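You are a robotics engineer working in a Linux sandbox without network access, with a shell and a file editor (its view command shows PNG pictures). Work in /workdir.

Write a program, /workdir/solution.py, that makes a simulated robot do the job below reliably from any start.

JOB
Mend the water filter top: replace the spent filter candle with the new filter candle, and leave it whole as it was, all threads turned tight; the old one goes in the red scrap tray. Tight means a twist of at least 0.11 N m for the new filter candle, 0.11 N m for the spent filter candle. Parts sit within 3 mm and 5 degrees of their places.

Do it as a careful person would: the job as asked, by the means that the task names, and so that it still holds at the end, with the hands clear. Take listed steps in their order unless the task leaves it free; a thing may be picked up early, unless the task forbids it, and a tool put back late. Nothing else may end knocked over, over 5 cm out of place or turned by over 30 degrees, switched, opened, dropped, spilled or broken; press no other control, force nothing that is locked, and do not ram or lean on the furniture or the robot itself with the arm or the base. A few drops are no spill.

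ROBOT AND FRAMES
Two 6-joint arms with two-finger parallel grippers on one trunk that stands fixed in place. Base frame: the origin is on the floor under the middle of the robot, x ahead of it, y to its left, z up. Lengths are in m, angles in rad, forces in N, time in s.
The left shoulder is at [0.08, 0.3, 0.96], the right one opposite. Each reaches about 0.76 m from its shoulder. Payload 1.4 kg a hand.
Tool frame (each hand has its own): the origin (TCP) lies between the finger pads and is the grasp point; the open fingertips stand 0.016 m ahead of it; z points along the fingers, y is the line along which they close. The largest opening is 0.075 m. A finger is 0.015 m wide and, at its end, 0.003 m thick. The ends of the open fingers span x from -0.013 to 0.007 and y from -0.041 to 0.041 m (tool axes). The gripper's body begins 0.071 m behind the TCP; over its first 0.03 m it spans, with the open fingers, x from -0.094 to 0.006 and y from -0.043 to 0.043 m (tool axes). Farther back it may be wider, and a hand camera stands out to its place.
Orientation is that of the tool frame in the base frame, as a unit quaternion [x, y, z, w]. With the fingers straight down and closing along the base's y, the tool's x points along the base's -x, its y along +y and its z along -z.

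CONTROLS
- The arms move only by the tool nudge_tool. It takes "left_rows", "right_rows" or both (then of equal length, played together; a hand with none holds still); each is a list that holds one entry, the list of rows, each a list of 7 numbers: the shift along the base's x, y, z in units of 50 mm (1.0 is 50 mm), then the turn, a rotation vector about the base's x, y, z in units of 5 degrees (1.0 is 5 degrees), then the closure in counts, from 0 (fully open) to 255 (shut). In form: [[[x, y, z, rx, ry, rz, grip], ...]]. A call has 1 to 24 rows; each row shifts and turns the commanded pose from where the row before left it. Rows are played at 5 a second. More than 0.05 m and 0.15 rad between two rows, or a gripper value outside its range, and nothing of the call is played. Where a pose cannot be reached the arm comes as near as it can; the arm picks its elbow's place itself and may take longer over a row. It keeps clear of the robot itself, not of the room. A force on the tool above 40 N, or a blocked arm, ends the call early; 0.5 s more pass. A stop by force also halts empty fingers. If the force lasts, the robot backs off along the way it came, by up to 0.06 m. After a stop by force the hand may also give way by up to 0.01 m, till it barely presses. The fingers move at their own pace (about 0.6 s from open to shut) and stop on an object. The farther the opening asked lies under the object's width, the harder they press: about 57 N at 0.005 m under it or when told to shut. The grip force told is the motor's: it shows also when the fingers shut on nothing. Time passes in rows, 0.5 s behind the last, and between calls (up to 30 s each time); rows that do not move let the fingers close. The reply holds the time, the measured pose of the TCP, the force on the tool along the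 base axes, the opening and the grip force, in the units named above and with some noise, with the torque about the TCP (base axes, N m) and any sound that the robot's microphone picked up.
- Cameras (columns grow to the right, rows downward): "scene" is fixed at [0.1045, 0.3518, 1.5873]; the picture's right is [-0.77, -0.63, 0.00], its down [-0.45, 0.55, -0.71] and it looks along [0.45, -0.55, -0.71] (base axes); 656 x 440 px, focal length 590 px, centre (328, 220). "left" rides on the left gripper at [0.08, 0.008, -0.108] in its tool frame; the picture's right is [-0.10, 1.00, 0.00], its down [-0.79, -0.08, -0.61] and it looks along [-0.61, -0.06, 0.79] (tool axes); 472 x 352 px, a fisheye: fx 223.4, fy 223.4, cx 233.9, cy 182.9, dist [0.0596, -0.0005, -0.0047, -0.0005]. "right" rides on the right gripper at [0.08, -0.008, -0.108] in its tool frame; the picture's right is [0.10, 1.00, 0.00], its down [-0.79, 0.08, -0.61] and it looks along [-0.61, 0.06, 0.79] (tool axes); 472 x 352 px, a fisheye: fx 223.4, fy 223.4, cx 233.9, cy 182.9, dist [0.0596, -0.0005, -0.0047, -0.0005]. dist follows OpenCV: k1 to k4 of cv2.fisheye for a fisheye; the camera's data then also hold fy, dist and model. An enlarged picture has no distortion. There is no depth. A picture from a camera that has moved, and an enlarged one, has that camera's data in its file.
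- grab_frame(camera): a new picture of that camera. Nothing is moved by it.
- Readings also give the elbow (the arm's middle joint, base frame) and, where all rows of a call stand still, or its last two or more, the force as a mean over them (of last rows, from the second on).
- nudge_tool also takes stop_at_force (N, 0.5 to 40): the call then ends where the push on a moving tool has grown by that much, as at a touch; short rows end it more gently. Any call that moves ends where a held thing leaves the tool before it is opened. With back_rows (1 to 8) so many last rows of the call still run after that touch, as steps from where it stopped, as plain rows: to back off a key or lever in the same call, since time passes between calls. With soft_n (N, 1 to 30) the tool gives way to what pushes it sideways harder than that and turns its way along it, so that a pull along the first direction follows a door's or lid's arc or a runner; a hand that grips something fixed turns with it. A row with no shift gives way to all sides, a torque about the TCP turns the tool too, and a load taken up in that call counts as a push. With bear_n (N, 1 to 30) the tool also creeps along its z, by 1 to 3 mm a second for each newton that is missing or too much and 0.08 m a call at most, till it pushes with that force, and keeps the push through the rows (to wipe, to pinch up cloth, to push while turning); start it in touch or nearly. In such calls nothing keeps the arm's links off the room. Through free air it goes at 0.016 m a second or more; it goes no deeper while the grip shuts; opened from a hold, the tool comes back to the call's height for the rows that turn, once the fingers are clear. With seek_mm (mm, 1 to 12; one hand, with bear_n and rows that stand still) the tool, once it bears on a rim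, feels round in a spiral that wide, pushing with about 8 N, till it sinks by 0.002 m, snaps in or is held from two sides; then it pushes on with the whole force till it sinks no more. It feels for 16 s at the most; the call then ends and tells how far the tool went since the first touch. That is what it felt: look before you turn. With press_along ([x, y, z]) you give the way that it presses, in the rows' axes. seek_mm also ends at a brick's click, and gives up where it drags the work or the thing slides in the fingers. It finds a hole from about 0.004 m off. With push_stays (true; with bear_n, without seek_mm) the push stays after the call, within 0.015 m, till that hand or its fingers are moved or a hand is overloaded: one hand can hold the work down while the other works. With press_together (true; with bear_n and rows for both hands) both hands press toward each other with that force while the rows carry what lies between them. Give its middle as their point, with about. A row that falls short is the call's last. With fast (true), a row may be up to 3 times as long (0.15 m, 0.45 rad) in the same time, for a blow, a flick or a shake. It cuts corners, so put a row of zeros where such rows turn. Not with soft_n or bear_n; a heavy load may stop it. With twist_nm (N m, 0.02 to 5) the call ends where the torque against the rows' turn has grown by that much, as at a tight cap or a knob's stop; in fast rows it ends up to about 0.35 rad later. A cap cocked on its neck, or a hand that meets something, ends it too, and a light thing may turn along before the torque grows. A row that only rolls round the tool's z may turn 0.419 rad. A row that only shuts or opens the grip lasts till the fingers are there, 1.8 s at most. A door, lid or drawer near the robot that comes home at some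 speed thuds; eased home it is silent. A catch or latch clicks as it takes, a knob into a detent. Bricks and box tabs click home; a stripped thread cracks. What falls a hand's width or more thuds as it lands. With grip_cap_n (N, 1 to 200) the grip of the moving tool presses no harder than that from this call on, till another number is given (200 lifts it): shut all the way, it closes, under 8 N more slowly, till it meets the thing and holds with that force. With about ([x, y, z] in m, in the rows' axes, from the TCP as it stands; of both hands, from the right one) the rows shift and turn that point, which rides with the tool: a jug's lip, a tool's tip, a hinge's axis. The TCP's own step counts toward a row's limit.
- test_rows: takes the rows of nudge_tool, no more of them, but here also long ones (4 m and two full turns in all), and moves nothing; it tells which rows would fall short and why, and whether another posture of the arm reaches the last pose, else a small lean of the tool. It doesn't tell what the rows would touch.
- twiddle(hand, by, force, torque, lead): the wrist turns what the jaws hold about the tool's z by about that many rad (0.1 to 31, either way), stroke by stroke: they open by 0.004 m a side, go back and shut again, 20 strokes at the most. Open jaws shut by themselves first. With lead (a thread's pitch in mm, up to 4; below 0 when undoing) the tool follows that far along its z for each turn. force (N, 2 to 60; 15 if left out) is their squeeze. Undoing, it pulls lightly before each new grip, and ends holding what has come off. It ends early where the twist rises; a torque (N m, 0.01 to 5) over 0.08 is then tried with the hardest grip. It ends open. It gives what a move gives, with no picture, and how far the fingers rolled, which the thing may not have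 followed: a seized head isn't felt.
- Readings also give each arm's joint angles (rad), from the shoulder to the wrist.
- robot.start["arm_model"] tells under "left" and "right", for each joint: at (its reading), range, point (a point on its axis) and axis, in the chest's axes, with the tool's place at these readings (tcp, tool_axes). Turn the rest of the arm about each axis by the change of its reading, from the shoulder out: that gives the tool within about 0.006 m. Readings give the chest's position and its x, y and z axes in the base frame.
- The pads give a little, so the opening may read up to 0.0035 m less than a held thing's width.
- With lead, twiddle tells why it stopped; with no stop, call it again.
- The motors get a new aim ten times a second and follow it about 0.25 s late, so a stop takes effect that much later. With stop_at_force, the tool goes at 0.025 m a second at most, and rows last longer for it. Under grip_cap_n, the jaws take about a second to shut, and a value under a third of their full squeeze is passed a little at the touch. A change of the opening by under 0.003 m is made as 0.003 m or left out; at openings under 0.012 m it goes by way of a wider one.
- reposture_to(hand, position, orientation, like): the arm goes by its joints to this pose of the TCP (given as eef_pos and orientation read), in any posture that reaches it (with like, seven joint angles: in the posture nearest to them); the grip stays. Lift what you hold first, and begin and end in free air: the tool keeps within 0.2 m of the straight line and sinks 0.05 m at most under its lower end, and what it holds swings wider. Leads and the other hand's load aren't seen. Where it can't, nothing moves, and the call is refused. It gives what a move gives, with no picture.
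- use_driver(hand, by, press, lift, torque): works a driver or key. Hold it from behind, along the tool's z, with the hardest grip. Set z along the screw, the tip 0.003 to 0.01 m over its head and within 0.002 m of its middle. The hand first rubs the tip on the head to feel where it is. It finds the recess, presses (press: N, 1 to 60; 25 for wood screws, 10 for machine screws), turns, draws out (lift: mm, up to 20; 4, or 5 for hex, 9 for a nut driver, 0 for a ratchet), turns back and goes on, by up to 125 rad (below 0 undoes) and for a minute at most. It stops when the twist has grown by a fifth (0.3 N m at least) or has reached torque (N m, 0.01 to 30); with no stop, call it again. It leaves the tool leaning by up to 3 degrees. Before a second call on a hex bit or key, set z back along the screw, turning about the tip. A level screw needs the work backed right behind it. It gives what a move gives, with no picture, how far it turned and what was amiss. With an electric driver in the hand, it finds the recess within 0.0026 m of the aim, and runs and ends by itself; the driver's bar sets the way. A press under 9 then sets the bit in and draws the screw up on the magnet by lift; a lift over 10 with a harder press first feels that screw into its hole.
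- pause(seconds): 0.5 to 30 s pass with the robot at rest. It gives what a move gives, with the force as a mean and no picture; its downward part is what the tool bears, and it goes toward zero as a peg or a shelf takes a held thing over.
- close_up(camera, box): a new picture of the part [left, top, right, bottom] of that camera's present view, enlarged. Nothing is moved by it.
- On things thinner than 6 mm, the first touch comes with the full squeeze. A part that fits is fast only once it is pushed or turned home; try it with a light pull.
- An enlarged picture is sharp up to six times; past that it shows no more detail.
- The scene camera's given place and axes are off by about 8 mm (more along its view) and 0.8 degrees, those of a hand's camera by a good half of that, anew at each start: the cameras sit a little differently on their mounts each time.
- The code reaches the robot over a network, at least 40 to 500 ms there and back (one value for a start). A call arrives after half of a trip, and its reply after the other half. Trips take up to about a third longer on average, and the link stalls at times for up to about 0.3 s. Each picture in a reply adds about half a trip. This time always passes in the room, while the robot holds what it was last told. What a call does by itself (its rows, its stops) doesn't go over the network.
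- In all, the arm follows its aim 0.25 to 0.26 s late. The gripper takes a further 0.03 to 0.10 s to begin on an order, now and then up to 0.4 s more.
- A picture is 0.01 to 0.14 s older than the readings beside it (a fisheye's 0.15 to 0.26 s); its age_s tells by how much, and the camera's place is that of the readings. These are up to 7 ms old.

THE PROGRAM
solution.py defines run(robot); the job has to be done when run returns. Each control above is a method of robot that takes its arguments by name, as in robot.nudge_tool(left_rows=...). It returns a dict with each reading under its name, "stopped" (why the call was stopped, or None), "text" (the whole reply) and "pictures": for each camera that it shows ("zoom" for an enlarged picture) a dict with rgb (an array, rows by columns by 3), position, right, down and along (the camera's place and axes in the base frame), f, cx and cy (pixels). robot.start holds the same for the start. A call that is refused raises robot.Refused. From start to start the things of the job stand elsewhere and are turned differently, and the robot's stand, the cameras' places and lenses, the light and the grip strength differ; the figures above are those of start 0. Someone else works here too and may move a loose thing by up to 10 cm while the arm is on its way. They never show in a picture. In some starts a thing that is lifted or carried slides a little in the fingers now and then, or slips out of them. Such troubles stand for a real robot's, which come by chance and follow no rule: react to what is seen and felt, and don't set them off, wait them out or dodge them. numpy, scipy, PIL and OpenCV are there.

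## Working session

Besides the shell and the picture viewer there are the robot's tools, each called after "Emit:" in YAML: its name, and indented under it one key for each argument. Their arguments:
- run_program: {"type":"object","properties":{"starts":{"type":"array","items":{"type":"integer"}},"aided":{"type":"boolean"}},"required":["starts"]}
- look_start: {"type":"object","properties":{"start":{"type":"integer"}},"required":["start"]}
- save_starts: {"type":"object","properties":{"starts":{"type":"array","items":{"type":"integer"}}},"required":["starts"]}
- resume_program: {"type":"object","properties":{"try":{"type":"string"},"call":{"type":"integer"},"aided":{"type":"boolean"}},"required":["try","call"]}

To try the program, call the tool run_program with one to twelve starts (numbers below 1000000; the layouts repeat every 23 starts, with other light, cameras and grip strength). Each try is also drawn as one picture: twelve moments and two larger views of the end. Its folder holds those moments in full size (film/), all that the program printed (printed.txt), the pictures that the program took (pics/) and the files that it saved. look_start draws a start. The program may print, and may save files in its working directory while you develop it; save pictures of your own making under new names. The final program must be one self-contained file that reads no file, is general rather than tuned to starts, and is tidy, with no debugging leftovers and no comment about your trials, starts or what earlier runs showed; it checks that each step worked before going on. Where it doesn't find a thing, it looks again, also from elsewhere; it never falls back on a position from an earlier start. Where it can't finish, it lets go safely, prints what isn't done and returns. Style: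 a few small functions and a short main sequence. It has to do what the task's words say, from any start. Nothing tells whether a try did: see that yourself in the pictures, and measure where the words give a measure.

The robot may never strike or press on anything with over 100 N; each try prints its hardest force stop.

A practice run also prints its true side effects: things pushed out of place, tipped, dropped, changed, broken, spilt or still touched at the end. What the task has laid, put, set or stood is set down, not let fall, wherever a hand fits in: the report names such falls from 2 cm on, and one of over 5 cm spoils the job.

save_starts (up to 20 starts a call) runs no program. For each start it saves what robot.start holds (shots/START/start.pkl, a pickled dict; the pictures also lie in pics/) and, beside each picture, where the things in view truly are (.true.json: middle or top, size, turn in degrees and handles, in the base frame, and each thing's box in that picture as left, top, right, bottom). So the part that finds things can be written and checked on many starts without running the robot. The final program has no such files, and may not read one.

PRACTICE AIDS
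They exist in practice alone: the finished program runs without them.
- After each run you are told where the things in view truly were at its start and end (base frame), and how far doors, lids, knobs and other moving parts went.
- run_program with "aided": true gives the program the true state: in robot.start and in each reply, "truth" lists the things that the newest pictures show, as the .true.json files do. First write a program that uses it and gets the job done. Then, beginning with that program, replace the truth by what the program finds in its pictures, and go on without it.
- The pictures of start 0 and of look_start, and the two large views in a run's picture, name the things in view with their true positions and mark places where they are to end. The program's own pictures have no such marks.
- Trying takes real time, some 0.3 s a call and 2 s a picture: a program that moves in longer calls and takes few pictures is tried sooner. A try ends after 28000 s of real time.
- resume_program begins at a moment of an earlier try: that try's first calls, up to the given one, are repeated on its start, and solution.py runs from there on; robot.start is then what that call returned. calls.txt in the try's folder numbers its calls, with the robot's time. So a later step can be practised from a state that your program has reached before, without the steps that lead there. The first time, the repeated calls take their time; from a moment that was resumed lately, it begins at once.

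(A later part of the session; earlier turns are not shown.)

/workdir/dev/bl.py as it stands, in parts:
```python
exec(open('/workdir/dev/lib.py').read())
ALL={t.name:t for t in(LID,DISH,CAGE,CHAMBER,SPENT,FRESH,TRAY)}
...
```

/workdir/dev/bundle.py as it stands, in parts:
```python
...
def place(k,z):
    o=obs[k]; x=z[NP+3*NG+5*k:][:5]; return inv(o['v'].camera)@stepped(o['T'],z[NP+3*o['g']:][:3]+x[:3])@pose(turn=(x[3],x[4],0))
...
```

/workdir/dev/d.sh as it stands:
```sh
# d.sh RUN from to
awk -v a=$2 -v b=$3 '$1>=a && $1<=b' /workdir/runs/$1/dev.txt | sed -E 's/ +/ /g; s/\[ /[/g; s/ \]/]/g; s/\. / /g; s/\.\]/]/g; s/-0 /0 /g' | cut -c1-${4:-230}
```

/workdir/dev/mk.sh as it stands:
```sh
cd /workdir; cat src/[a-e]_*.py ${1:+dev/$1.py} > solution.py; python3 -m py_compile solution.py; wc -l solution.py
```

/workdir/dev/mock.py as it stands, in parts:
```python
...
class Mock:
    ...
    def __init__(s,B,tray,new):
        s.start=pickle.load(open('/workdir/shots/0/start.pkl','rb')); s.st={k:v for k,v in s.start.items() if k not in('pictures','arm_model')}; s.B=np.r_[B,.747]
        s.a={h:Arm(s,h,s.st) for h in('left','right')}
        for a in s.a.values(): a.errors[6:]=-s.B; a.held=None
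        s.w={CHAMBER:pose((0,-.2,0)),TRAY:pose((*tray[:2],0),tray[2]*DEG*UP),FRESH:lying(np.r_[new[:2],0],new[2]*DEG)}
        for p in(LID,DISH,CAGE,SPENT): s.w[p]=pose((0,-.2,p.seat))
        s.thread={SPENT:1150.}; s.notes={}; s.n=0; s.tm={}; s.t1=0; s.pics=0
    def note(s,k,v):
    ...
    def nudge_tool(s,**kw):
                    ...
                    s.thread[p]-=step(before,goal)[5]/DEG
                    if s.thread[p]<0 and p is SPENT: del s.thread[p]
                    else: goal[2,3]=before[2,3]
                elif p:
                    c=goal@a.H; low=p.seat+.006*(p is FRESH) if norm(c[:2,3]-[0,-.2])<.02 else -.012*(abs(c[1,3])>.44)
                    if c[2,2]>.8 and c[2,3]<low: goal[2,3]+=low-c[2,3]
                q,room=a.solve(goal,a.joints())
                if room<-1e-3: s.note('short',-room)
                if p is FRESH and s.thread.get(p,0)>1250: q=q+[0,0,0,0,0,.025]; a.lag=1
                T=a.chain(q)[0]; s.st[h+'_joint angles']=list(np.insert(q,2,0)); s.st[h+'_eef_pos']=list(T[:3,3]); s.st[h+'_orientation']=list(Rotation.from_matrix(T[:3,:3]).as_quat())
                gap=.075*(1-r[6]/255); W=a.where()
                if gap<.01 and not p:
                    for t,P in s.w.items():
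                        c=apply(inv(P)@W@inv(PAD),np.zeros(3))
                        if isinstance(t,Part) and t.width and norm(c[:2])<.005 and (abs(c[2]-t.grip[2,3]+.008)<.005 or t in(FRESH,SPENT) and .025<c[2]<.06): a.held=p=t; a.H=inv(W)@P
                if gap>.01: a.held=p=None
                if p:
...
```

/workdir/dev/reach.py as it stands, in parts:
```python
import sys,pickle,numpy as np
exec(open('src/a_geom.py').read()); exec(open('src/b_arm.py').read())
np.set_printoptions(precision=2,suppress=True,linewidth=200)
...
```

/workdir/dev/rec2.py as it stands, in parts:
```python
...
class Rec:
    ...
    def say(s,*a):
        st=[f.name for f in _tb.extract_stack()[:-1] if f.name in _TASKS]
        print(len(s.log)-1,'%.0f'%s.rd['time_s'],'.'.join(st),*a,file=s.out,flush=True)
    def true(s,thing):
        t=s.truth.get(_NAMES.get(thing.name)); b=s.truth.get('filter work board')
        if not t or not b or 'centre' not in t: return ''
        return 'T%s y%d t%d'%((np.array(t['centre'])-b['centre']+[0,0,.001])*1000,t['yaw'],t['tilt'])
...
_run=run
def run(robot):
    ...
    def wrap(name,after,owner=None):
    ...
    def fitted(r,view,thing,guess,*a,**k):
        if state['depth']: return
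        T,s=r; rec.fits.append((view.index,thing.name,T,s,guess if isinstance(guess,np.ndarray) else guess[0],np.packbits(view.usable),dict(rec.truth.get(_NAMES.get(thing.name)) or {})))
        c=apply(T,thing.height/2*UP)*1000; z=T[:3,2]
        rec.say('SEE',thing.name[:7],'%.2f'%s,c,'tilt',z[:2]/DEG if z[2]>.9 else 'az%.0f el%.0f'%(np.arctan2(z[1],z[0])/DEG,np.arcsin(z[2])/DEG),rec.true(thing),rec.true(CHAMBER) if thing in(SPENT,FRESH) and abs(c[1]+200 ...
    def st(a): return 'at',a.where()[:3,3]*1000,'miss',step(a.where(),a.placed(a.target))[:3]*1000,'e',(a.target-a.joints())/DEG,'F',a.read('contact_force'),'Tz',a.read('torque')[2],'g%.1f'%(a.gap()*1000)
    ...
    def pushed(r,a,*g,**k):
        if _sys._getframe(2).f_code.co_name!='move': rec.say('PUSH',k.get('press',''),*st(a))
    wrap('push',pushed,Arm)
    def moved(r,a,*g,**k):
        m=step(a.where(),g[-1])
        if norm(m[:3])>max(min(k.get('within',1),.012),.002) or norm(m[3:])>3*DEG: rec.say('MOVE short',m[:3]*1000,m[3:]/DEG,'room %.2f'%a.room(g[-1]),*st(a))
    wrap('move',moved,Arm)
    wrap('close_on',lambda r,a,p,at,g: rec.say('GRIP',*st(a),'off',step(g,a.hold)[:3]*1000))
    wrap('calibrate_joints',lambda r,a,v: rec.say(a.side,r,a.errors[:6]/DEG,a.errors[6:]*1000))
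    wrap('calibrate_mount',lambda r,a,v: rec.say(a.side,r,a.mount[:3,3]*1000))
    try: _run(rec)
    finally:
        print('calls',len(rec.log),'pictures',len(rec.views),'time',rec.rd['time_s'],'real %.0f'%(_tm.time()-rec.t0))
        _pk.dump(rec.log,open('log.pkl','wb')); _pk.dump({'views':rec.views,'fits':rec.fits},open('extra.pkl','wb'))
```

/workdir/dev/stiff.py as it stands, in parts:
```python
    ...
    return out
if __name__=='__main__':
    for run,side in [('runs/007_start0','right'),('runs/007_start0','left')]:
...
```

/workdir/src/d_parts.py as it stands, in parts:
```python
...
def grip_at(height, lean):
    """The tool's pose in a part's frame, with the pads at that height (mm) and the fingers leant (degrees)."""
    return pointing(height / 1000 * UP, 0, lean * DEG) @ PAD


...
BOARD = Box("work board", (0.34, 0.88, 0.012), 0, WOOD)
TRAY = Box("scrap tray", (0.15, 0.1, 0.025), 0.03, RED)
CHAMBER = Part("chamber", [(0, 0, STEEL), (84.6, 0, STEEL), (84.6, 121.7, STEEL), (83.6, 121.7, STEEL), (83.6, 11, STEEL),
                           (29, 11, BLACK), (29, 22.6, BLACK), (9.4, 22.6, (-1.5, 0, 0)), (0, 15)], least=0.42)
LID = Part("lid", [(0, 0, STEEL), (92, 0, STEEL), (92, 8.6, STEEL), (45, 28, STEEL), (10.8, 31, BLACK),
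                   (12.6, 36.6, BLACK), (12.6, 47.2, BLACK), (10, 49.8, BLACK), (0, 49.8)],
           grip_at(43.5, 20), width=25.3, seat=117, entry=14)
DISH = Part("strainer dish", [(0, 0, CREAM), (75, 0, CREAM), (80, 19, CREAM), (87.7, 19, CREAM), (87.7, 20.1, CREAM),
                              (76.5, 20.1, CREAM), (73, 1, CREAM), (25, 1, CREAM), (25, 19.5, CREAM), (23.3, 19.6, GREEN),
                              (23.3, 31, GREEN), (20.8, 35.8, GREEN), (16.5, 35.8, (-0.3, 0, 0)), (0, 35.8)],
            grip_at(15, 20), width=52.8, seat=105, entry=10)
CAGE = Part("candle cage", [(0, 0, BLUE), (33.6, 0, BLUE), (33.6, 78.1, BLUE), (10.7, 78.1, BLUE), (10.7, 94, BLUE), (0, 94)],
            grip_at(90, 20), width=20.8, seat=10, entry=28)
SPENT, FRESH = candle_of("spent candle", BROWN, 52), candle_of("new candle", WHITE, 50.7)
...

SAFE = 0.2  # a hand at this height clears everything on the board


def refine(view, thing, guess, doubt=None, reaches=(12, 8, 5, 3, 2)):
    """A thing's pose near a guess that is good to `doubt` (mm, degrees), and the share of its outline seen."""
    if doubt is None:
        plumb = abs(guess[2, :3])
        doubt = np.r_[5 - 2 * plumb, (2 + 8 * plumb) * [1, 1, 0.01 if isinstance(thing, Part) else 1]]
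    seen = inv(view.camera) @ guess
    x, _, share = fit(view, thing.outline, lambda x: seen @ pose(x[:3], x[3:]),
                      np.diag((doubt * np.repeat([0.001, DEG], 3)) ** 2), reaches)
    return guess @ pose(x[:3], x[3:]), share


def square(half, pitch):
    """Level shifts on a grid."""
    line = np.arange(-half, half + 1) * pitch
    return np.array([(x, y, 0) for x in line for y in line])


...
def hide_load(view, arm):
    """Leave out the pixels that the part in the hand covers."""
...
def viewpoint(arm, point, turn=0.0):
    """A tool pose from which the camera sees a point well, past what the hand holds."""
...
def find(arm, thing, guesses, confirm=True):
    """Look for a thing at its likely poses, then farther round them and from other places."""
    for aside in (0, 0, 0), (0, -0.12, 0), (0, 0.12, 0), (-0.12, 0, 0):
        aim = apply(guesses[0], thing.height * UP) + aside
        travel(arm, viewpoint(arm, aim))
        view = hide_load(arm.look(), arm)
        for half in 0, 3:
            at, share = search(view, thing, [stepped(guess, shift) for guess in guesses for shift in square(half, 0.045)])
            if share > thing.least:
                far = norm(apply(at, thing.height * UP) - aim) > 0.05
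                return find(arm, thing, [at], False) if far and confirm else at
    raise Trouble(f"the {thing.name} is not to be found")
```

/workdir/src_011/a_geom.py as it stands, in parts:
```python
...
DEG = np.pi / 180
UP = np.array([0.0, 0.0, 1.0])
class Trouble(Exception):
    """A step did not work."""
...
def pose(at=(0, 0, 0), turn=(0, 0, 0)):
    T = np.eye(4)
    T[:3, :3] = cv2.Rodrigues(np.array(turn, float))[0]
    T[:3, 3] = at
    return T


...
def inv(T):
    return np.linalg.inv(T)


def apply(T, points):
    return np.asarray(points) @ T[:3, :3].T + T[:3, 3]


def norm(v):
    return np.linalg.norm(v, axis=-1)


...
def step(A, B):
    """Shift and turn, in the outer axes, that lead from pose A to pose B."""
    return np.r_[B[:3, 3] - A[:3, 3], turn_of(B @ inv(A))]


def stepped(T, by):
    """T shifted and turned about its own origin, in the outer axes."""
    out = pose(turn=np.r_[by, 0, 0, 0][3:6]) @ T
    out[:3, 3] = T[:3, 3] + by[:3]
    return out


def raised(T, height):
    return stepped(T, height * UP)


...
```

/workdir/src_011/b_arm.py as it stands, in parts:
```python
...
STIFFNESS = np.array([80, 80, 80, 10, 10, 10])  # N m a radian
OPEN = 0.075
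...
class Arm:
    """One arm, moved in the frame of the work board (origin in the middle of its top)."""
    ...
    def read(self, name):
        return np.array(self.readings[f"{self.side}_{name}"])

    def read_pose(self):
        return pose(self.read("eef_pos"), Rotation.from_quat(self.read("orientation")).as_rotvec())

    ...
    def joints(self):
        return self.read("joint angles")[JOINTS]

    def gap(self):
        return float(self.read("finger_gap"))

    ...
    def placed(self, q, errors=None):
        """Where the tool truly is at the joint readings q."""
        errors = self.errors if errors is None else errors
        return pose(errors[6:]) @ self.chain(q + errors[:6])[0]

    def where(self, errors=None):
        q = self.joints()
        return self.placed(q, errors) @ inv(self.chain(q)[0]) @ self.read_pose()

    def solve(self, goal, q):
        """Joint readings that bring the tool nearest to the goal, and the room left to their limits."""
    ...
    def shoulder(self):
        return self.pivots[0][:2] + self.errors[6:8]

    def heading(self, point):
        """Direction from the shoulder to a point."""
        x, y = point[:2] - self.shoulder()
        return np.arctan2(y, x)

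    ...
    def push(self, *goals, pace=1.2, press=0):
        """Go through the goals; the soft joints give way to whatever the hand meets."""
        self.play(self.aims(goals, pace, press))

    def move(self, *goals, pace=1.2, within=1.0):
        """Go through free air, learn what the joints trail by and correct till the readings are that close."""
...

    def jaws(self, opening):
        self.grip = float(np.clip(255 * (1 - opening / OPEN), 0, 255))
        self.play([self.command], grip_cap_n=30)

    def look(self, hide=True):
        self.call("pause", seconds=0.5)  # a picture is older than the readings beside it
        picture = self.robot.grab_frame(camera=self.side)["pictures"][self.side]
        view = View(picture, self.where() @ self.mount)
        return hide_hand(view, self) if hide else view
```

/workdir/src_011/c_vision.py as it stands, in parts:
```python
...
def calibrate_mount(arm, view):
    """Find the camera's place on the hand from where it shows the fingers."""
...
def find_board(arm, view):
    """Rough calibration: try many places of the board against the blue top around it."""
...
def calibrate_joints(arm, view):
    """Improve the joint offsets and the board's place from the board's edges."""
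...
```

```bash
cd /workdir && for r in 011_start0 011_start3 011_start7; do bash dev/d.sh $r 40 100 170 | grep -E "SEE strai" ; done; python3 - <<'E'
import pickle
log=pickle.load(open('/workdir/runs/011_start3/log.pkl','rb'))
seen={}
for i,e in enumerate(log[:80]):
    for t in e[2].get('truth') or []:
        if t['name'] in('strainer dish','chamber lid','filter chamber') or 'cartr' in t['name']:
            k=(t['name'],tuple(t['centre']))
            if k not in seen: seen[k]=i; print(i,{a:b for a,b in t.items() if a!='box'})
E
```

```text
53 61 park.take.find SEE straine 0.78 [-3.3 -198.1 125.1] tilt [0.6 -0.5] T[-2 -200 115] y-90 t0 
59 66 park.take.pick SEE straine 0.76 [-1.3 -200 125.7] tilt [0.3 -0.5] T[-2 -200 115] y-90 t0 
67 76 park.put.check_hold SEE straine 0.73 [-119.3 -349.8 24.5] tilt [-1.1 0.2] T[-123 -347 15] y-108 t1 
76 85 park.find SEE straine 0.71 [-120.6 -349.1 20.6] tilt [0.1 -0.6] T[-121 -347 10] y-108 t0 
52 61 park.take.find SEE straine 0.76 [-1.5 -197 123.7] tilt [-0.1 -0.4] T[0 -200 115] y-90 t0 
57 65 park.take.pick SEE straine 0.78 [-1.1 -197.2 124] tilt [-0.2 -0.6] T[0 -200 115] y-90 t0 
68 77 park.put.check_hold SEE straine 0.74 [-127.2 -343.6 35.7] tilt [-0.4 0.2] T[-130 -340 27] y-112 t0 
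79 88 park.find SEE straine 0.81 [-129.3 -340.7 19.3] tilt [0.2 -0.3] T[-129 -339 10] y-112 t0 
46 70 park.take.find SEE straine 0.77 [-3.7 -194.8 126] tilt [0.9 0] T[-2 -200 115] y-90 t0 
51 76 park.take.pick SEE straine 0.79 [-3.1 -195.1 126.2] tilt [0.3 -0.2] T[-2 -200 115] y-90 t0 
57 86 park.put.check_hold SEE straine 0.80 [-52.6 -378 29.2] tilt [0.5 -0.6] T[-52 -379 18] y-125 t1 
68 101 park.find SEE straine 0.74 [-40.4 -378.4 21.7] tilt [0 0.6] T[-41 -379 10] y-127 t0 
0 {'name': 'chamber lid', 'centre': [0.547, -0.36, 0.889], 'size': [0.186, 0.186, 0.05], 'yaw': -90.0, 'tilt': 0, 'foot_top_z': [0.864, 0.914]}
0 {'name': 'filter chamber', 'centre': [0.547, -0.36, 0.808], 'size': [0.17, 0.17, 0.122], 'yaw': -90.0, 'tilt': 0, 'foot_top_z': [0.747, 0.869]}
34 {'name': 'chamber lid', 'centre': [0.391, -0.695, 0.772], 'size': [0.186, 0.186, 0.05], 'yaw': -129.0, 'tilt': 1, 'foot_top_z': [0.745, 0.799]}
35 {'name': 'chamber lid', 'centre': [0.395, -0.693, 0.768], 'size': [0.186, 0.186, 0.05], 'yaw': -129.0, 'tilt': 1, 'foot_top_z': [0.742, 0.795]}
36 {'name': 'chamber lid', 'centre': [0.397, -0.695, 0.773], 'size': [0.186, 0.186, 0.05], 'yaw': -129.0, 'tilt': 0, 'foot_top_z': [0.747, 0.798]}
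39 {'name': 'chamber lid', 'centre': [0.399, -0.696, 0.771], 'size': [0.186, 0.186, 0.05], 'yaw': -128.0, 'tilt': 0, 'foot_top_z': [0.745, 0.797]}
40 {'name': 'chamber lid', 'centre': [0.399, -0.695, 0.771], 'size': [0.186, 0.186, 0.05], 'yaw': -129.0, 'tilt': 0, 'foot_top_z': [0.745, 0.797]}
41 {'name': 'chamber lid', 'centre': [0.396, -0.693, 0.769], 'size': [0.186, 0.186, 0.05], 'yaw': -129.0, 'tilt': 1, 'foot_top_z': [0.742, 0.795]}
42 {'name': 'chamber lid', 'centre': [0.397, -0.693, 0.769], 'size': [0.186, 0.186, 0.05], 'yaw': -129.0, 'tilt': 1, 'foot_top_z': [0.742, 0.795]}
44 {'name': 'chamber lid', 'centre': [0.399, -0.696, 0.76], 'size': [0.186, 0.186, 0.05], 'yaw': -129.0, 'tilt': 0, 'foot_top_z': [0.735, 0.785]}
49 {'name': 'strainer dish', 'centre': [0.547, -0.36, 0.862], 'size': [0.175, 0.175, 0.02], 'yaw': -90.0, 'tilt': 0, 'foot_top_z': [0.852, 0.872]}
52 {'name': 'carbon cartridge', 'centre': [0.547, -0.36, 0.871], 'size': [0.044, 0.044, 0.032], 'yaw': -90.0, 'tilt': 0, 'foot_top_z': [0.855, 0.887]}
61 {'name': 'strainer dish', 'centre': [0.547, -0.359, 0.862], 'size': [0.175, 0.175, 0.02], 'yaw': -90.0, 'tilt': 0, 'foot_top_z': [0.852, 0.872]}
62 {'name': 'strainer dish', 'centre': [0.407, -0.499, 0.765], 'size': [0.175, 0.175, 0.02], 'yaw': -113.0, 'tilt': 1, 'foot_top_z': [0.753, 0.777]}
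62 {'name': 'carbon cartridge', 'centre': [0.407, -0.5, 0.774], 'size': [0.044, 0.044, 0.032], 'yaw': -113.0, 'tilt': 1, 'foot_top_z': [0.758, 0.791]}
63 {'name': 'strainer dish', 'centre': [0.404, -0.495, 0.764], 'size': [0.175, 0.175, 0.02], 'yaw': -112.0, 'tilt': 2, 'foot_top_z': [0.751, 0.778]}
63 {'name': 'carbon cartridge', 'centre': [0.404, -0.495, 0.773], 'size': [0.044, 0.044, 0.032], 'yaw': -112.0, 'tilt': 2, 'foot_top_z': [0.756, 0.79]}
64 {'name': 'strainer dish', 'centre': [0.416, -0.5, 0.773], 'size': [0.175, 0.175, 0.02], 'yaw': -112.0, 'tilt': 0, 'foot_top_z': [0.762, 0.784]}
64 {'name': 'carbon cartridge', 'centre': [0.416, -0.501, 0.782], 'size': [0.044, 0.044, 0.032], 'yaw': -112.0, 'tilt': 0, 'foot_top_z': [0.766, 0.798]}
65 {'name': 'strainer dish', 'centre': [0.409, -0.496, 0.77], 'size': [0.175, 0.175, 0.02], 'yaw': -112.0, 'tilt': 1, 'foot_top_z': [0.759, 0.781]}
65 {'name': 'carbon cartridge', 'centre': [0.409, -0.497, 0.779], 'size': [0.044, 0.044, 0.032], 'yaw': -112.0, 'tilt': 1, 'foot_top_z': [0.763, 0.795]}
66 {'name': 'strainer dish', 'centre': [0.417, -0.5, 0.774], 'size': [0.175, 0.175, 0.02], 'yaw': -112.0, 'tilt': 0, 'foot_top_z': [0.763, 0.785]}
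66 {'name': 'carbon cartridge', 'centre': [0.416, -0.501, 0.783], 'size': [0.044, 0.044, 0.032], 'yaw': -112.0, 'tilt': 0, 'foot_top_z': [0.767, 0.8]}
68 {'name': 'carbon cartridge', 'centre': [0.417, -0.501, 0.783], 'size': [0.044, 0.044, 0.032], 'yaw': -112.0, 'tilt': 0, 'foot_top_z': [0.767, 0.8]}
69 {'name': 'strainer dish', 'centre': [0.413, -0.499, 0.766], 'size': [0.175, 0.175, 0.02], 'yaw': -112.0, 'tilt': 0, 'foot_top_z': [0.755, 0.777]}
69 {'name': 'carbon cartridge', 'centre': [0.413, -0.5, 0.775], 'size': [0.044, 0.044, 0.032], 'yaw': -112.0, 'tilt': 0, 'foot_top_z': [0.759, 0.791]}
70 {'name': 'strainer dish', 'centre': [0.409, -0.496, 0.765], 'size': [0.175, 0.175, 0.02], 'yaw': -112.0, 'tilt': 1, 'foot_top_z': [0.753, 0.777]}
70 {'name': 'carbon cartridge', 'centre': [0.409, -0.496, 0.774], 'size': [0.044, 0.044, 0.032], 'yaw': -112.0, 'tilt': 1, 'foot_top_z': [0.758, 0.79]}
71 {'name': 'strainer dish', 'centre': [0.414, -0.498, 0.766], 'size': [0.175, 0.175, 0.02], 'yaw': -112.0, 'tilt': 0, 'foot_top_z': [0.756, 0.776]}
71 {'name': 'carbon cartridge', 'centre': [0.414, -0.498, 0.775], 'size': [0.044, 0.044, 0.032], 'yaw': -112.0, 'tilt': 0, 'foot_top_z': [0.759, 0.791]}
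73 {'name': 'strainer dish', 'centre': [0.412, -0.497, 0.765], 'size': [0.175, 0.175, 0.02], 'yaw': -112.0, 'tilt': 0, 'foot_top_z': [0.755, 0.776]}
73 {'name': 'carbon cartridge', 'centre': [0.412, -0.497, 0.774], 'size': [0.044, 0.044, 0.032], 'yaw': -112.0, 'tilt': 0, 'foot_top_z': [0.758, 0.791]}
74 {'name': 'strainer dish', 'centre': [0.417, -0.499, 0.757], 'size': [0.175, 0.175, 0.02], 'yaw': -112.0, 'tilt': 0, 'foot_top_z': [0.747, 0.767]}
74 {'name': 'carbon cartridge', 'centre': [0.417, -0.499, 0.766], 'size': [0.044, 0.044, 0.032], 'yaw': -112.0, 'tilt': 0, 'foot_top_z': [0.75, 0.782]}
75 {'name': 'strainer dish', 'centre': [0.418, -0.499, 0.757], 'size': [0.175, 0.175, 0.02], 'yaw': -112.0, 'tilt': 0, 'foot_top_z': [0.747, 0.767]}
```

```bash
cd /workdir && cat > dev/cm.py <<'E'
exec(open('/workdir/dev/lib.py').read())
np.set_printoptions(precision=2)
def commands(run,side='right'):
    log=pickle.load(open('/workdir/runs/'+run+'/log.pkl','rb'))
    class R: start=log[0][2]
    rd=dict(R.start); a=Arm(R,side,rd); a.errors[:]=0; out=[]; qc=a.joints()
    for i,e in enumerate(log):
        rd.update(e[2])
        if side+'_rows' in e[1]:
            path=[]
            for r in e[1][side+'_rows'][0]:
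                a.command=stepped(a.command,np.array(r[:6])*np.repeat([.05,5*DEG],3)); qc=a.solve(a.command,qc)[0]; path.append(qc)
            out.append((i,np.array(path),a.joints(),a.gap(),a.read_pose()))
    return out
if __name__=='__main__':
    out=commands(sys.argv[1]); pq=None
    for i,path,q,g,T in out:
        if pq is not None and int(sys.argv[2])<=i<=int(sys.argv[3]): print(i,len(path),'dcmd',(path[-1]-pc)/DEG,'dq',(q-pq)/DEG,'lag',(path[-1]-q)/DEG,T[:3,3].round(4)*1000,'%.0f'%(g*1000))
        pq=q; pc=path[-1]
E
python3 dev/cm.py 011_start3 56 76 | sed -E 's/ +/ /g; s/\[ /[/g'
```

```text
58 3 dcmd [-0.37 0.87 7.53 -8.54 -0.68 -0.23] dq [-0.29 1.6 6.3 -7.79 -0.74 -0.4 ] lag [-0.24 0.21 1.27 -1.08 -0.35 -0.14] [545.2 -356.7 870.3] 66
59 2 dcmd [-0.09 -1.35 1.02 -0.62 0.05 0.56] dq [-0.11 -0.69 1.2 -1.09 -0.06 0.11] lag [-0.22 -0.45 1.08 -0.61 -0.24 0.3 ] [545. -356.8 870.6] 66
60 2 dcmd [0.01 -0.03 -0. 1.82 0.69 0.02] dq [0.11 -0.63 1.09 -0.8 0.17 0. ] lag [-0.33 0.15 -0.01 2. 0.27 0.33] [543.8 -357.2 870.4] 66
61 1 dcmd [0. 0. 0. 0. 0. 0.] dq [-0.23 0. 0. 0.17 0.11 0. ] lag [-0.1 0.15 -0.01 1.83 0.16 0.33] [542.5 -358.8 870.6] 53
62 10 dcmd [-22.05 -8.63 38.78 -31.28 0.16 -0.49] dq [-22.29 -8.48 38.96 -29.28 0.57 0. ] lag [0.14 -0. -0.2 -0.17 -0.25 -0.16] [404.7 -494.6 773.8] 53
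63 2 dcmd [0.64 -1.31 -1.45 2.13 0.02 -0.01] dq [0.4 -0.11 0. 1.09 0. 0. ] lag [0.38 -1.2 -1.65 0.87 -0.23 -0.17] [402.1 -490.6 773.6] 53
64 2 dcmd [0.05 -0.56 -0.3 -2.39 0.02 -0.01] dq [0.23 -0.52 -0.97 -1.09 0. 0. ] lag [0.2 -1.24 -0.98 -0.43 -0.21 -0.19] [414. -495.3 781.5] 53
65 2 dcmd [-0.39 -0.12 1.54 1.58 0.02 -0.01] dq [-0.23 -0.4 1.2 0.17 0. 0. ] lag [0.04 -0.96 -0.64 0.98 -0.19 -0.2 ] [406. -493.1 778.8] 53
66 2 dcmd [0.03 1.34 -1.26 -1.53 0.02 -0.01] dq [-0.11 0.23 -1.32 0. -0.17 -0.23] lag [0.19 0.15 -0.58 -0.54 -0.01 0.01] [413.3 -496.8 782.6] 53
69 2 dcmd [0.54 0.75 1.57 -1.19 0.66 0.77] dq [0.34 0.69 1.32 -1.6 0.46 0.4 ] lag [0.39 0.21 -0.32 -0.13 0.19 0.38] [410.1 -494.4 774.6] 53
70 2 dcmd [-0. 0.06 -0.95 1.64 -0.71 0. ] dq [0.06 0.23 -0.29 1.43 -0.17 0.23] lag [0.33 0.04 -0.99 0.08 -0.35 0.15] [407.2 -491.1 773.7] 53
71 2 dcmd [-0.04 -1.22 0.02 -1.66 -0.08 -0.54] dq [0. -0.11 -0.11 -1.03 -0.17 -0.11] lag [0.29 -1.07 -0.85 -0.54 -0.26 -0.27] [411.9 -493. 775.2] 53
72 2 dcmd [-0.04 -0.04 0.89 0. 0.62 -0.1 ] dq [0. 0. 0. 0. 0.06 -0.11] lag [0.26 -1.11 0.04 -0.54 0.31 -0.25] [411.7 -493.1 775.2] 53
73 2 dcmd [-0.04 -0.04 0.13 0.01 0.01 0. ] dq [-0.06 -0.11 0.4 -0.06 0. 0. ] lag [0.28 -1.04 -0.24 -0.47 0.32 -0.25] [409.9 -492.9 774.2] 53
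74 3 dcmd [-0. 3.58 0.56 -3.11 0.01 0. ] dq [0.17 1.49 0.17 -2.81 0. 0. ] lag [0.11 1.05 0.15 -0.78 0.34 -0.25] [414.6 -494.3 765. ] 53
75 1 dcmd [0. 0. 0. 0. 0. 0.] dq [-0.11 -0.06 0. 0. -0.06 0. ] lag [0.22 1.11 0.15 -0.78 0.4 -0.25] [414.3 -494.7 765.3] 66
76 4 dcmd [0.13 -7.92 -3.92 9.75 -0.04 0. ] dq [0.34 -6.02 -3.27 8.77 0.17 0. ] lag [0.01 -0.8 -0.5 0.21 0.18 -0.25] [419.1 -495.1 814.3] 66
```

```bash
cd /workdir && python3 - <<'E'
s=open('src/b_arm.py').read()
s=s.replace('''    def jaws(self, opening):''','''    def relax(self):
        """Stop pressing on anything: aim at where the joints are."""
        self.target, self.way = self.joints(), np.zeros(6)
        self.push(self.placed(self.target))

    def jaws(self, opening):''')
open('src/b_arm.py','w').write(s)
s=open('src/d_parts.py').read()
s=s.replace("grip_at(15, 20), width=52.8","grip_at(17, 20), width=52.8")
s=s.replace("(2 + 8 * plumb)","(1 + 9 * plumb)")
s=s.replace('''        travel(arm, viewpoint(arm, aim))
        view =''','''        goal = viewpoint(arm, aim)
        travel(arm, arm.placed(arm.solve(goal, arm.rest)[0] - RUN_UP))
        arm.move(goal)
        view =''')
s=s.replace('''everything on the board
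''','''everything on the board
RUN_UP = np.array([1.5, 0, 0, 0, 1.5, 1.5]) * DEG  # takes up the play of the unloaded joints the same way at each look
''')
open('src/d_parts.py','w').write(s)
E
cat > src/e_job.py <<'E'


# ---------------------------------------------------------------- handling

ASIDE = np.array([(0, 0, 0), (2, 0, 0), (-2, 0, 0), (0, 2, 0), (0, -2, 0)]) / 1000  # where a part that stands high is tried


def upright(arm, point, turn=0.0):
    """The pose of a standing part that faces away from the arm's shoulder."""
    return pose(point, (arm.heading(point) + turn) * UP)


def lying(point, heading):
    """The pose of a candle on its side over a point, with its dome toward the heading."""
    return pose(point + 0.027 * UP, heading * UP) @ pose(turn=(0, 94.5 * DEG, 0)) @ pose(-0.0345 * UP)


def seat_of(arm, part, chamber):
    return upright(arm, chamber[:3, 3] + part.seat * UP)


def clear_height(arm):
    """The tool's height at which the hand and its load pass over the chamber."""
    return max(0.14, arm.load.seat + 0.04) + arm.load.grip[2, 3] if arm.load else SAFE


def travel(arm, goal, **options):
    """Go up, across and down."""
    ends = arm.placed(arm.target), goal
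    way = [raised(T, max(0, clear_height(arm) - T[2, 3])) for T in ends] if norm(step(*ends)[:2]) > 0.08 else []
    arm.move(*way, goal, **options)


def opening_for(part):
    return max(part.width + 0.013, 0.05)


def close_on(arm, part, at, grip):
    """Grip a part; the fingers bring it into the plane between them."""
    arm.move(at @ grip, pace=0.5, within=0.0015)
    arm.jaws(0)
    if abs(arm.gap() - part.width) > 0.003:
        raise Trouble(f"the fingers missed the {part.name}")
    arm.load, arm.hold = part, stepped(grip, step(grip, inv(at) @ arm.where()) * [1, 0, 1, 0, 1, 0])


def pick(arm, part, at, grip, away=0.04 * UP):
    """Stop short of a part, look where it is, and grip it."""
    arm.jaws(opening_for(part))
    for _ in range(3):
        travel(arm, stepped(at @ grip, away), within=0.003)
        before, (at, share) = at, refine(arm.look(), part, at)
        if share < 0.8 * part.least:
            raise Trouble(f"the {part.name} is not where it was")
        if norm(step(before, at)[:3]) < 0.008:
            break
    close_on(arm, part, at, grip)
    return at


def take(arm, part, places):
    """Find a standing part and grip it, unless it is in the hand."""
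    if not arm.load:
        places[part] = find(arm, part, [upright(arm, places[part][:3, 3])])
        places[part] = pick(arm, part, upright(arm, places[part][:3, 3]), part.grip)


def check_hold(arm):
    """Measure how the part sits in the fingers; returns the rest of the picture."""
    part, view = arm.load, arm.look()
    if abs(arm.gap() - part.width) > 0.004:
        raise Trouble(f"the {part.name} has left the fingers")
    swing = 0.7 if part in (SPENT, FRESH) else 3  # a candle's outline hardly shows its lean
    at, share = refine(view, part, arm.where() @ inv(arm.hold), (3, 1, 4, 0.7, swing, 0.1))
    if share > 0.7 * part.least:
        arm.hold = inv(at) @ arm.where()
    return hide_load(view, arm)


def hover(arm, goal, height):
    travel(arm, raised(goal, height) @ arm.hold, within=0.003)
    return check_hold(arm)


def lower(arm, goal, within=0.005):
    """Lower the held part till it rests, and stop pressing; tells whether it went all the way."""
    tool = goal @ arm.hold
    arm.move(raised(tool, arm.load.entry), pace=0.5, within=within)
    arm.push(raised(tool, -0.002), pace=0.25, press=2)
    arm.relax()
    return arm.where()[2, 3] < tool[2, 3] + 0.006


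def let_go(arm, away=0.045 * UP):
    opening = opening_for(arm.load) if arm.load else min(arm.gap() + 0.013, OPEN)
    here, arm.load = arm.where(), None
    arm.jaws(opening)
    arm.move(stepped(here, away), pace=0.6)


def set_down(arm, goal, places):
    """Set the held part down, let go and see that it stays."""
    part = arm.load
    lower(arm, goal)
    places[part] = arm.where() @ inv(arm.hold)
    let_go(arm)
    places[part], share = refine(arm.look(), part, places[part], (5, 5, 4, 3, 3, 0.1))
    if share < 0.8 * part.least:
        raise Trouble(f"the {part.name} has not stayed where it was put")


def free_spot(arm, part, places, wish):
    """The level spot nearest to the wish that has room round it and is easy to reach."""
    spots = square(50, 0.01) + [0, round(wish[1], 2), 0]
    beside = abs(spots[:, 1]) > BOARD.size[1] / 2 + part.radius + 0.005
    spots[beside, 2] = -BOARD.size[2]
    free = (beside | (abs(spots[:, 1]) < BOARD.size[1] / 2 - 0.025)) & (abs(spots[:, 0] + 0.025) < 0.12)
    free &= norm(spots[:, :2] - arm.shoulder()) > 0.27
    for thing, at in places.items():
        if thing is not part:
            free &= norm(spots[:, :2] - at[:2, 3]) > thing.radius + part.radius + 0.015
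    for spot in sorted(spots[free], key=lambda spot: norm(spot - wish)):
        if arm.room(upright(arm, spot) @ part.grip) > 0.2:
            return spot
    raise Trouble(f"there is no room for the {part.name}")


def set_aside(arm, places):
    """Stand the held part beside the chamber."""
    goal = upright(arm, free_spot(arm, arm.load, places, places[CHAMBER][:3, 3] + PARKING[arm.load]))
    hover(arm, goal, arm.load.entry + 0.008)
    set_down(arm, goal, places)


# ---------------------------------------------------------------- turning the candle

STROKES = 6  # half turns that the thread takes
TIGHT = 0.15  # N m, with a margin over what is asked


def headings(start, end):
    return np.linspace(start, end, int(abs(end - start) / 8) + 2)[1:] * DEG


def twist(arm, axis, start, end, press):
    """Turn the held candle, pressing down so that the chamber stays; returns the torque that bends the wrist."""
    arm.push(*[upright(arm, axis, turn) @ arm.hold for turn in headings(start, end)], press=press)
    return abs(arm.target - arm.joints())[5] * STIFFNESS[5]


def regrip(arm, chamber, start, end):
    """Open, swing back round the standing candle and grip it again; returns the foot of its axis."""
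    part = arm.load
    arm.relax()
    chamber[:2, 3] = (arm.where() @ inv(arm.hold))[:2, 3]
    axis, arm.load = chamber[:3, 3] + (part.seat + 0.003) * UP, None
    arm.jaws(opening_for(part))
    arm.move(*[upright(arm, axis, turn) @ part.grip for turn in headings(start, end)])
    close_on(arm, part, upright(arm, axis, end * DEG), part.grip)
    return axis


def comes_off(arm):
    """A light pull tells whether the thread holds the candle."""
    arm.relax()
    here = arm.where()
    arm.push(raised(here, 0.012), pace=0.4)
    return arm.where()[2, 3] > here[2, 3] + 0.005


def start_thread(arm, places):
    """Set the stub into the hole and give a quarter turn, till a pull shows that the thread has taken."""
    for aside in ASIDE:
        axis = line_up(arm, places)[:3, 3] + aside + 0.006 * UP
        if lower(arm, upright(arm, axis), within=0.001):
            twist(arm, axis, 0, -90, press=5)
            if not comes_off(arm):
                return
    raise Trouble("the thread of the new candle does not take")


def tighten(arm, places):
    """Screw the candle down, the last of it in small steps, till the torque has grown and stays so."""
    torques = []
    for stroke in range(1, 2 * STROKES):
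        axis = regrip(arm, places[CHAMBER], -90, 90)
        size = 180 if stroke < STROKES else 6
        for end in range(90 - size, -91, -size):
            torques.append(twist(arm, axis, end + size, end, press=5))
            tight = min(np.median(torques), 0.08) + TIGHT
            if torques[-1] > tight and twist(arm, axis, end, end - 3, press=10) > tight:
                arm.relax()
                return let_go(arm, 0.03 * UP)
    raise Trouble("the new candle does not get tight")


# ---------------------------------------------------------------- the steps

PARKING = {LID: (-0.14, -0.34, 0), DISH: (-0.11, -0.15, 0), CAGE: (-0.14, 0, 0)}  # wished for, from the chamber
SIDE_GRIPS = [grip_at(36, lean) for lean in (115, 107)]
END_FOR_END = pose(0.072 * UP, (np.pi, 0, 0))
MEETING = pose((0.42, 0, 0.93), (40 * DEG, 0, 0)) @ pose(turn=-75 * DEG * UP)  # the candle's pose, base frame


def calibrate(arm):
    """Learn the camera's place on the hand, the joints' offsets and the board's place."""
    side = 1 if arm.side == "left" else -1
    calibrate_mount(arm, arm.look(hide=False))
    find_board(arm, arm.look())
    seen = 0
    for x, y, turn in (-0.12, 0.15, 0), (-0.06, 0.33, 60), (-0.06, 0.33, -60):
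        arm.move(viewpoint(arm, np.array([x, y * side, 0]), turn * side * DEG) @ pose(-0.04 * UP))
        seen += calibrate_joints(arm, arm.look())
    if seen < 2:
        raise Trouble("the work board is not to be made out")


def survey(arm, places):
    """Find the tray, and the filter top by its lid."""
    places[TRAY] = find(arm, TRAY, [pose((0, 0.05, 0), turn * UP) for turn in np.arange(0, 180, 12) * DEG])
    places[LID] = find(arm, LID, [pose((0, -BOARD.size[1] / 4, LID.seat))])
    places[CHAMBER] = pose(places[LID][:3, 3] - LID.seat * UP)


def follow_chamber(arm, places, top=CHAMBER):
    """Look again where the chamber stands, by the thing that is uppermost in it."""
    shift = step(places[top], find(arm, top, [places[top]]))[:3] * [1, 1, 0]
    for thing in {top, CHAMBER}:
        places[thing] = stepped(places[thing], shift)


def lift_out(arm, places, part):
    """Lift a part off its seat and stand it beside the chamber."""
    places.setdefault(part, seat_of(arm, part, places[CHAMBER]))
    take(arm, part, places)
    if places[part][2, 3] > part.seat - 0.005:
        places[CHAMBER] = pose(places[part][:3, 3] - part.seat * UP)
    set_aside(arm, places)


def unscrew(arm, places):
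    places.setdefault(SPENT, seat_of(arm, SPENT, places[CHAMBER]))
    take(arm, SPENT, places)
    axis, start, press = (arm.where() @ inv(arm.hold))[:3, 3], 0, 12
    for stroke in range(2 * STROKES):
        press = 12 if twist(arm, axis, start, 90, press) > TIGHT else 2
        if stroke >= STROKES - 1 and comes_off(arm):
            arm.move(raised(arm.where(), 0.015), upright(arm, axis + 0.03 * UP) @ arm.hold)
            return
        axis, start = regrip(arm, places[CHAMBER], 90, -90), -90
    raise Trouble("the spent candle does not come off")


def scrap(arm, places):
    """Stand the spent candle in the tray, tipped onto its stub and the edge of its foot."""
    take(arm, SPENT, places)
    places[TRAY] = find(arm, TRAY, [places[TRAY]])
    goal = upright(arm, places[TRAY][:3, 3] * [1, 1, 0]) @ pose((0.013, 0, 0.0065), (0, -22 * DEG, 0))
    if refine(hover(arm, goal, 0.035), TRAY, places[TRAY])[1] < 0.7 * TRAY.least:
        raise Trouble("the scrap tray is not where it was")
    set_down(arm, goal, places)


def best_grip(arm, at, flip=np.eye(4)):
    """The side grip on a lying candle that leaves the joints most room: that room, the candle's pose, the grip."""
    options = [(at @ pose(turn=spin * DEG * UP), flip @ grip, abs(spin)) for spin in (0, 15, -15) for grip in SIDE_GRIPS]
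    return max(((min(arm.room(at @ grip, raised(at @ grip, 0.045)), 0.3) - spin / 200, at, grip) for at, grip, spin in options),
               key=lambda option: option[0])


def fetch(arm, places):
    """Pick up the new candle with the camera at its stub's end; turn it round first where that is out of reach."""
    for _ in range(3):
        point = apply(places[FRESH], 0.0345 * UP) * [1, 1, 0] if FRESH in places else np.array([0, 0.28, 0])
        places[FRESH] = find(arm, FRESH, [lying(point, turn) for turn in np.arange(0, 360, 20) * DEG])
        room, at, grip = best_grip(arm, places[FRESH])
        if room > 0.05:
            pick(arm, FRESH, at, grip, 0.05 * UP)
            arm.move(raised(arm.where(), 0.06), pace=0.6)
            return
        pick(arm, FRESH, *best_grip(arm, places[FRESH], END_FOR_END)[1:], 0.05 * UP)
        spot = free_spot(arm, FRESH, places, np.array([-0.01, 0.3, 0]))
        goals = [lying(spot, arm.heading(spot) + turn * DEG) for turn in (80, -80, 95, -95)]
        goal = max(goals, key=lambda goal: min(arm.room(goal @ arm.hold), best_grip(arm, goal)[0]))
        arm.move(raised(arm.where(), 0.05), pace=0.6)
        arm.move(*arm.swing(raised(goal, 0.05) @ arm.hold))
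        set_down(arm, goal, places)
    raise Trouble("the new candle lies out of reach")


def hand_over(taker, places, giver):
    """The right hand takes the new candle by its dome, with its fingers across those of the left."""
    if not giver.load:
        fetch(giver, places)
    giver.move(*giver.swing(pose(giver.errors[6:]) @ MEETING @ giver.hold), within=0.004)
    check_hold(giver)
    at = giver.where() @ inv(giver.hold) @ pose(turn=90 * DEG * UP)
    taker.move(*taker.swing(stepped(at @ FRESH.grip, 0.08 * at[:3, 2])))
    pick(taker, FRESH, at, FRESH.grip, 0.035 * at[:3, 2])
    let_go(giver, -0.07 * giver.where()[:3, 2])
    giver.move(*giver.swing(viewpoint(giver, np.array([-0.1, 0.35, 0]))))
    taker.move(*taker.swing(viewpoint(taker, places[CHAMBER][:3, 3] + CHAMBER.height * UP)))


def line_up(arm, places):
    """Bring a candle or the cage down into the chamber, looking at both on the way; returns its seat."""
    for height in 0.09, arm.load.entry:
        view = hover(arm, seat_of(arm, arm.load, places[CHAMBER]), height)
        at, share = refine(view, CHAMBER, places[CHAMBER], (4, 4, 3, 0.7, 0.7, 0.1))
        if share > 0.8 * CHAMBER.least:
            places[CHAMBER][:2, 3] = at[:2, 3]
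        elif height > 0.05:
            raise Trouble("the chamber is not where it was")
    return seat_of(arm, arm.load, places[CHAMBER])


def screw_in(arm, places, other):
    if not arm.load:
        hand_over(arm, places, other)
    follow_chamber(arm, places)
    start_thread(arm, places)
    tighten(arm, places)
    del places[FRESH]


def refit(arm, places, part):
    """Put a part back on its seat, and shift it till it sits in the middle."""
    top, leeway = DISH if part is LID else CHAMBER, 0.004 if part is CAGE else 0.0018
    if arm.load:
        set_aside(arm, places)
    follow_chamber(arm, places, top)
    seat = seat_of(arm, part, places[CHAMBER])
    take(arm, part, places)
    if part is CAGE:
        goal = line_up(arm, places)
    elif norm(step(places[top], find(arm, top, [places[top]]))[:2]) < 0.012:
        goal = seat
        hover(arm, goal, part.entry + 0.015)
    else:
        raise Trouble("the chamber is not where it was")
    for _ in range(5):
        if not any(lower(arm, stepped(goal, aside), within=0.001) for aside in ASIDE):
            raise Trouble(f"the {part.name} does not go down")
        let_go(arm)
        places[part] = seat
        places[part] = find(arm, part, [seat])
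        miss = step(places[part], seat)
        if norm(miss[:2]) < leeway and abs(miss[2]) < 0.006 and norm(miss[3:5]) < 4 * DEG:
            return
        at = pick(arm, part, upright(arm, places[part][:3, 3]), part.grip)
        goal = upright(arm, np.r_[at[:2, 3] + miss[:2], seat[2, 3]])
    raise Trouble(f"the {part.name} does not sit right")


def back_off(arm):
    if arm.load and abs(arm.gap() - arm.load.width) < 0.004:
        arm.move(raised(arm.where(), 0.03), pace=0.5)
    else:
        arm.load = None
        let_go(arm)


def attempt(task, arm, *arguments):
    for tries_left in 2, 1, 0:
        try:
            return task(arm, *arguments)
        except Trouble as trouble:
            print(f"{task.__name__}: {trouble}")
            if not tries_left:
                raise
            for hand in [arm] + [a for a in arguments if isinstance(a, Arm)]:
                back_off(hand)


def run(robot):
    readings, places = dict(robot.start), {}
    left, right = Arm(robot, "left", readings), Arm(robot, "right", readings)
    try:
        attempt(calibrate, right)
        attempt(survey, right, places)
        for part in LID, DISH, CAGE:
            attempt(lift_out, right, places, part)
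        attempt(unscrew, right, places)
        attempt(scrap, right, places)
        travel(right, viewpoint(right, places[CHAMBER][:3, 3]))
        left.errors[6:], left.doubt[6:, 6:] = right.errors[6:], np.eye(3) * 0.02 ** 2
        attempt(calibrate, left)
        attempt(screw_in, right, places, left)
        for part in CAGE, DISH, LID:
            attempt(refit, right, places, part)
    except (Trouble, robot.Refused) as trouble:
        print("Not done:", trouble)
E
sed -i 's/s.thread={SPENT:1150.}/s.thread={SPENT:1080.}/; s/s.thread.get(p,0)>1250/s.thread.get(p,0)>1080/' dev/mock.py
python3 dev/mock.py 0 1 2 3 4 5 6 7 8 9 10
```

```text
== 0 time 532 calls 256 pics 59 {'new c': [1.0, -197.0, 20.0], 'lid': [0.0, -200.0, 117.0], 'strai': [0.0, -200.0, 105.0], 'candl': [0.0, -200.0, 10.0], 'spent': [-3.0, -8.0, 5.0]}
{'calibrate': 26, 'survey': 13, 'lift_out': 65, 'unscrew': 117, 'scrap': 13, 'travel': 4, 'screw_in': 199, 'refit': 93}
    scrap.find.travel rim 0.009
    refit.find unseen chamber 0.531
== 1 time 536 calls 256 pics 59 {'new c': [-0.0, -197.0, 20.0], 'lid': [0.0, -200.0, 117.0], 'strai': [0.0, -200.0, 105.0], 'candl': [0.0, -200.0, 10.0], 'spent': [29.0, 84.0, 4.0]}
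    refit.find unseen chamber 0.538
== 2 time 540 calls 258 pics 60 {'new c': [-0.0, -197.0, 20.0], 'lid': [0.0, -200.0, 117.0], 'strai': [0.0, -200.0, 105.0], 'candl': [0.0, -200.0, 10.0], 'spent': [-62.0, 134.0, 4.0]}
    refit.find unseen chamber 0.538
== 3 time 506 calls 242 pics 56 {'new c': [1.0, -197.0, 20.0], 'lid': [0.0, -200.0, 117.0], 'strai': [0.0, -200.0, 105.0], 'candl': [0.0, -200.0, 10.0], 'spent': [-33.0, 82.0, 5.0]}
    refit.find unseen chamber 0.528
== 4 time 497 calls 238 pics 54 {'new c': [1.0, -197.0, 20.0], 'lid': [0.0, -200.0, 117.0], 'strai': [0.0, -200.0, 105.0], 'candl': [0.0, -200.0, 10.0], 'spent': [12.0, 57.0, 5.0]}
    refit.find unseen chamber 0.528
== 5 time 508 calls 242 pics 56 {'new c': [1.0, -197.0, 20.0], 'lid': [0.0, -200.0, 117.0], 'strai': [0.0, -200.0, 105.0], 'candl': [0.0, -200.0, 10.0], 'spent': [-77.0, 137.0, 5.0]}
    refit.find unseen chamber 0.541
== 6 time 505 calls 242 pics 56 {'new c': [1.0, -197.0, 20.0], 'lid': [0.0, -200.0, 117.0], 'strai': [0.0, -200.0, 105.0], 'candl': [0.0, -200.0, 10.0], 'spent': [62.0, 16.0, 4.0]}
    refit.find unseen chamber 0.528
== 7 time 505 calls 240 pics 55 {'new c': [0.0, -197.0, 20.0], 'lid': [-0.0, -200.0, 117.0], 'strai': [-0.0, -200.0, 105.0], 'candl': [0.0, -200.0, 10.0], 'spent': [44.0, 57.0, 5.0]}
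    refit.find unseen chamber 0.565
== 8 time 528 calls 253 pics 58 {'new c': [1.0, -197.0, 20.0], 'lid': [0.0, -200.0, 117.0], 'strai': [0.0, -200.0, 105.0], 'candl': [0.0, -200.0, 10.0], 'spent': [8.0, -8.0, 5.0]}
    refit.find unseen chamber 0.543
== 9 time 535 calls 256 pics 59 {'new c': [1.0, -197.0, 20.0], 'lid': [0.0, -200.0, 117.0], 'strai': [0.0, -200.0, 105.0], 'candl': [0.0, -200.0, 10.0], 'spent': [-59.0, 122.0, 4.0]}
    refit.find unseen chamber 0.531
== 10 time 549 calls 266 pics 60 {'new c': [0.0, -197.0, 20.0], 'lid': [0.0, -200.0, 117.0], 'strai': [0.0, -200.0, 105.0], 'candl': [0.0, -200.0, 10.0], 'spent': [61.0, 139.0, 7.0]}
    refit.find unseen chamber 0.528
```

```bash
cd /workdir && python3 - <<'E'
s=open('src/e_job.py').read()
old=s[s.index('def travel'):s.index('def opening_for')]
new='''def travel(arm, goal, **options):
    """Go up, across and down."""
    ends = arm.placed(arm.target), goal
    level = clear_height(arm) if norm(step(*ends)[:2]) > 0.08 else max(T[2, 3] for T in ends)
    arm.move(*[raised(T, level - T[2, 3]) for T in ends if T[2, 3] < level - 0.01], goal, **options)


'''
s=s.replace(old,new)
open('src/e_job.py','w').write(s)
s=open('dev/rec2.py').read()
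s=s.replace("rec.true(CHAMBER) if thing in(SPENT,FRESH) and abs(c[1]+200)<60 else ''","rec.true(CHAMBER) if thing not in(CHAMBER,TRAY) and abs(c[1]+200)<60 else ''")
s=s.replace("if _sys._getframe(2).f_code.co_name!='move':","if _sys._getframe(2).f_code.co_name not in('move','relax'):")
s=s.replace("    try: _run(rec)","    wrap('relax',lambda r,a: rec.say('RELAX',a.where()[:3,3]*1000,rec.true(a.load) if a.load else ''),Arm)\n    try: _run(rec)")
open('dev/rec2.py','w').write(s)
E
python3 dev/mock.py 0 1 2 7 8; bash dev/mk.sh rec2
```

```text
== 0 time 533 calls 256 pics 59 {'new c': [1.0, -197.0, 20.0], 'lid': [0.0, -200.0, 117.0], 'strai': [0.0, -200.0, 105.0], 'candl': [0.0, -200.0, 10.0], 'spent': [-3.0, -8.0, 5.0]}
{'calibrate': 26, 'survey': 13, 'lift_out': 65, 'unscrew': 117, 'scrap': 13, 'travel': 3, 'screw_in': 201, 'refit': 93}
    refit.find unseen chamber 0.531
== 1 time 537 calls 256 pics 59 {'new c': [-0.0, -197.0, 20.0], 'lid': [0.0, -200.0, 117.0], 'strai': [0.0, -200.0, 105.0], 'candl': [0.0, -200.0, 10.0], 'spent': [29.0, 84.0, 4.0]}
    refit.find unseen chamber 0.538
== 2 time 540 calls 258 pics 60 {'new c': [-0.0, -197.0, 20.0], 'lid': [0.0, -200.0, 117.0], 'strai': [0.0, -200.0, 105.0], 'candl': [0.0, -200.0, 10.0], 'spent': [-62.0, 134.0, 4.0]}
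    refit.find unseen chamber 0.538
== 7 time 506 calls 240 pics 55 {'new c': [0.0, -197.0, 20.0], 'lid': [-0.0, -200.0, 117.0], 'strai': [-0.0, -200.0, 105.0], 'candl': [0.0, -200.0, 10.0], 'spent': [44.0, 57.0, 5.0]}
    refit.find unseen chamber 0.565
== 8 time 529 calls 253 pics 58 {'new c': [1.0, -197.0, 20.0], 'lid': [0.0, -200.0, 117.0], 'strai': [0.0, -200.0, 105.0], 'candl': [0.0, -200.0, 10.0], 'spent': [8.0, -8.0, 5.0]}
    refit.find unseen chamber 0.543
1059 solution.py
```

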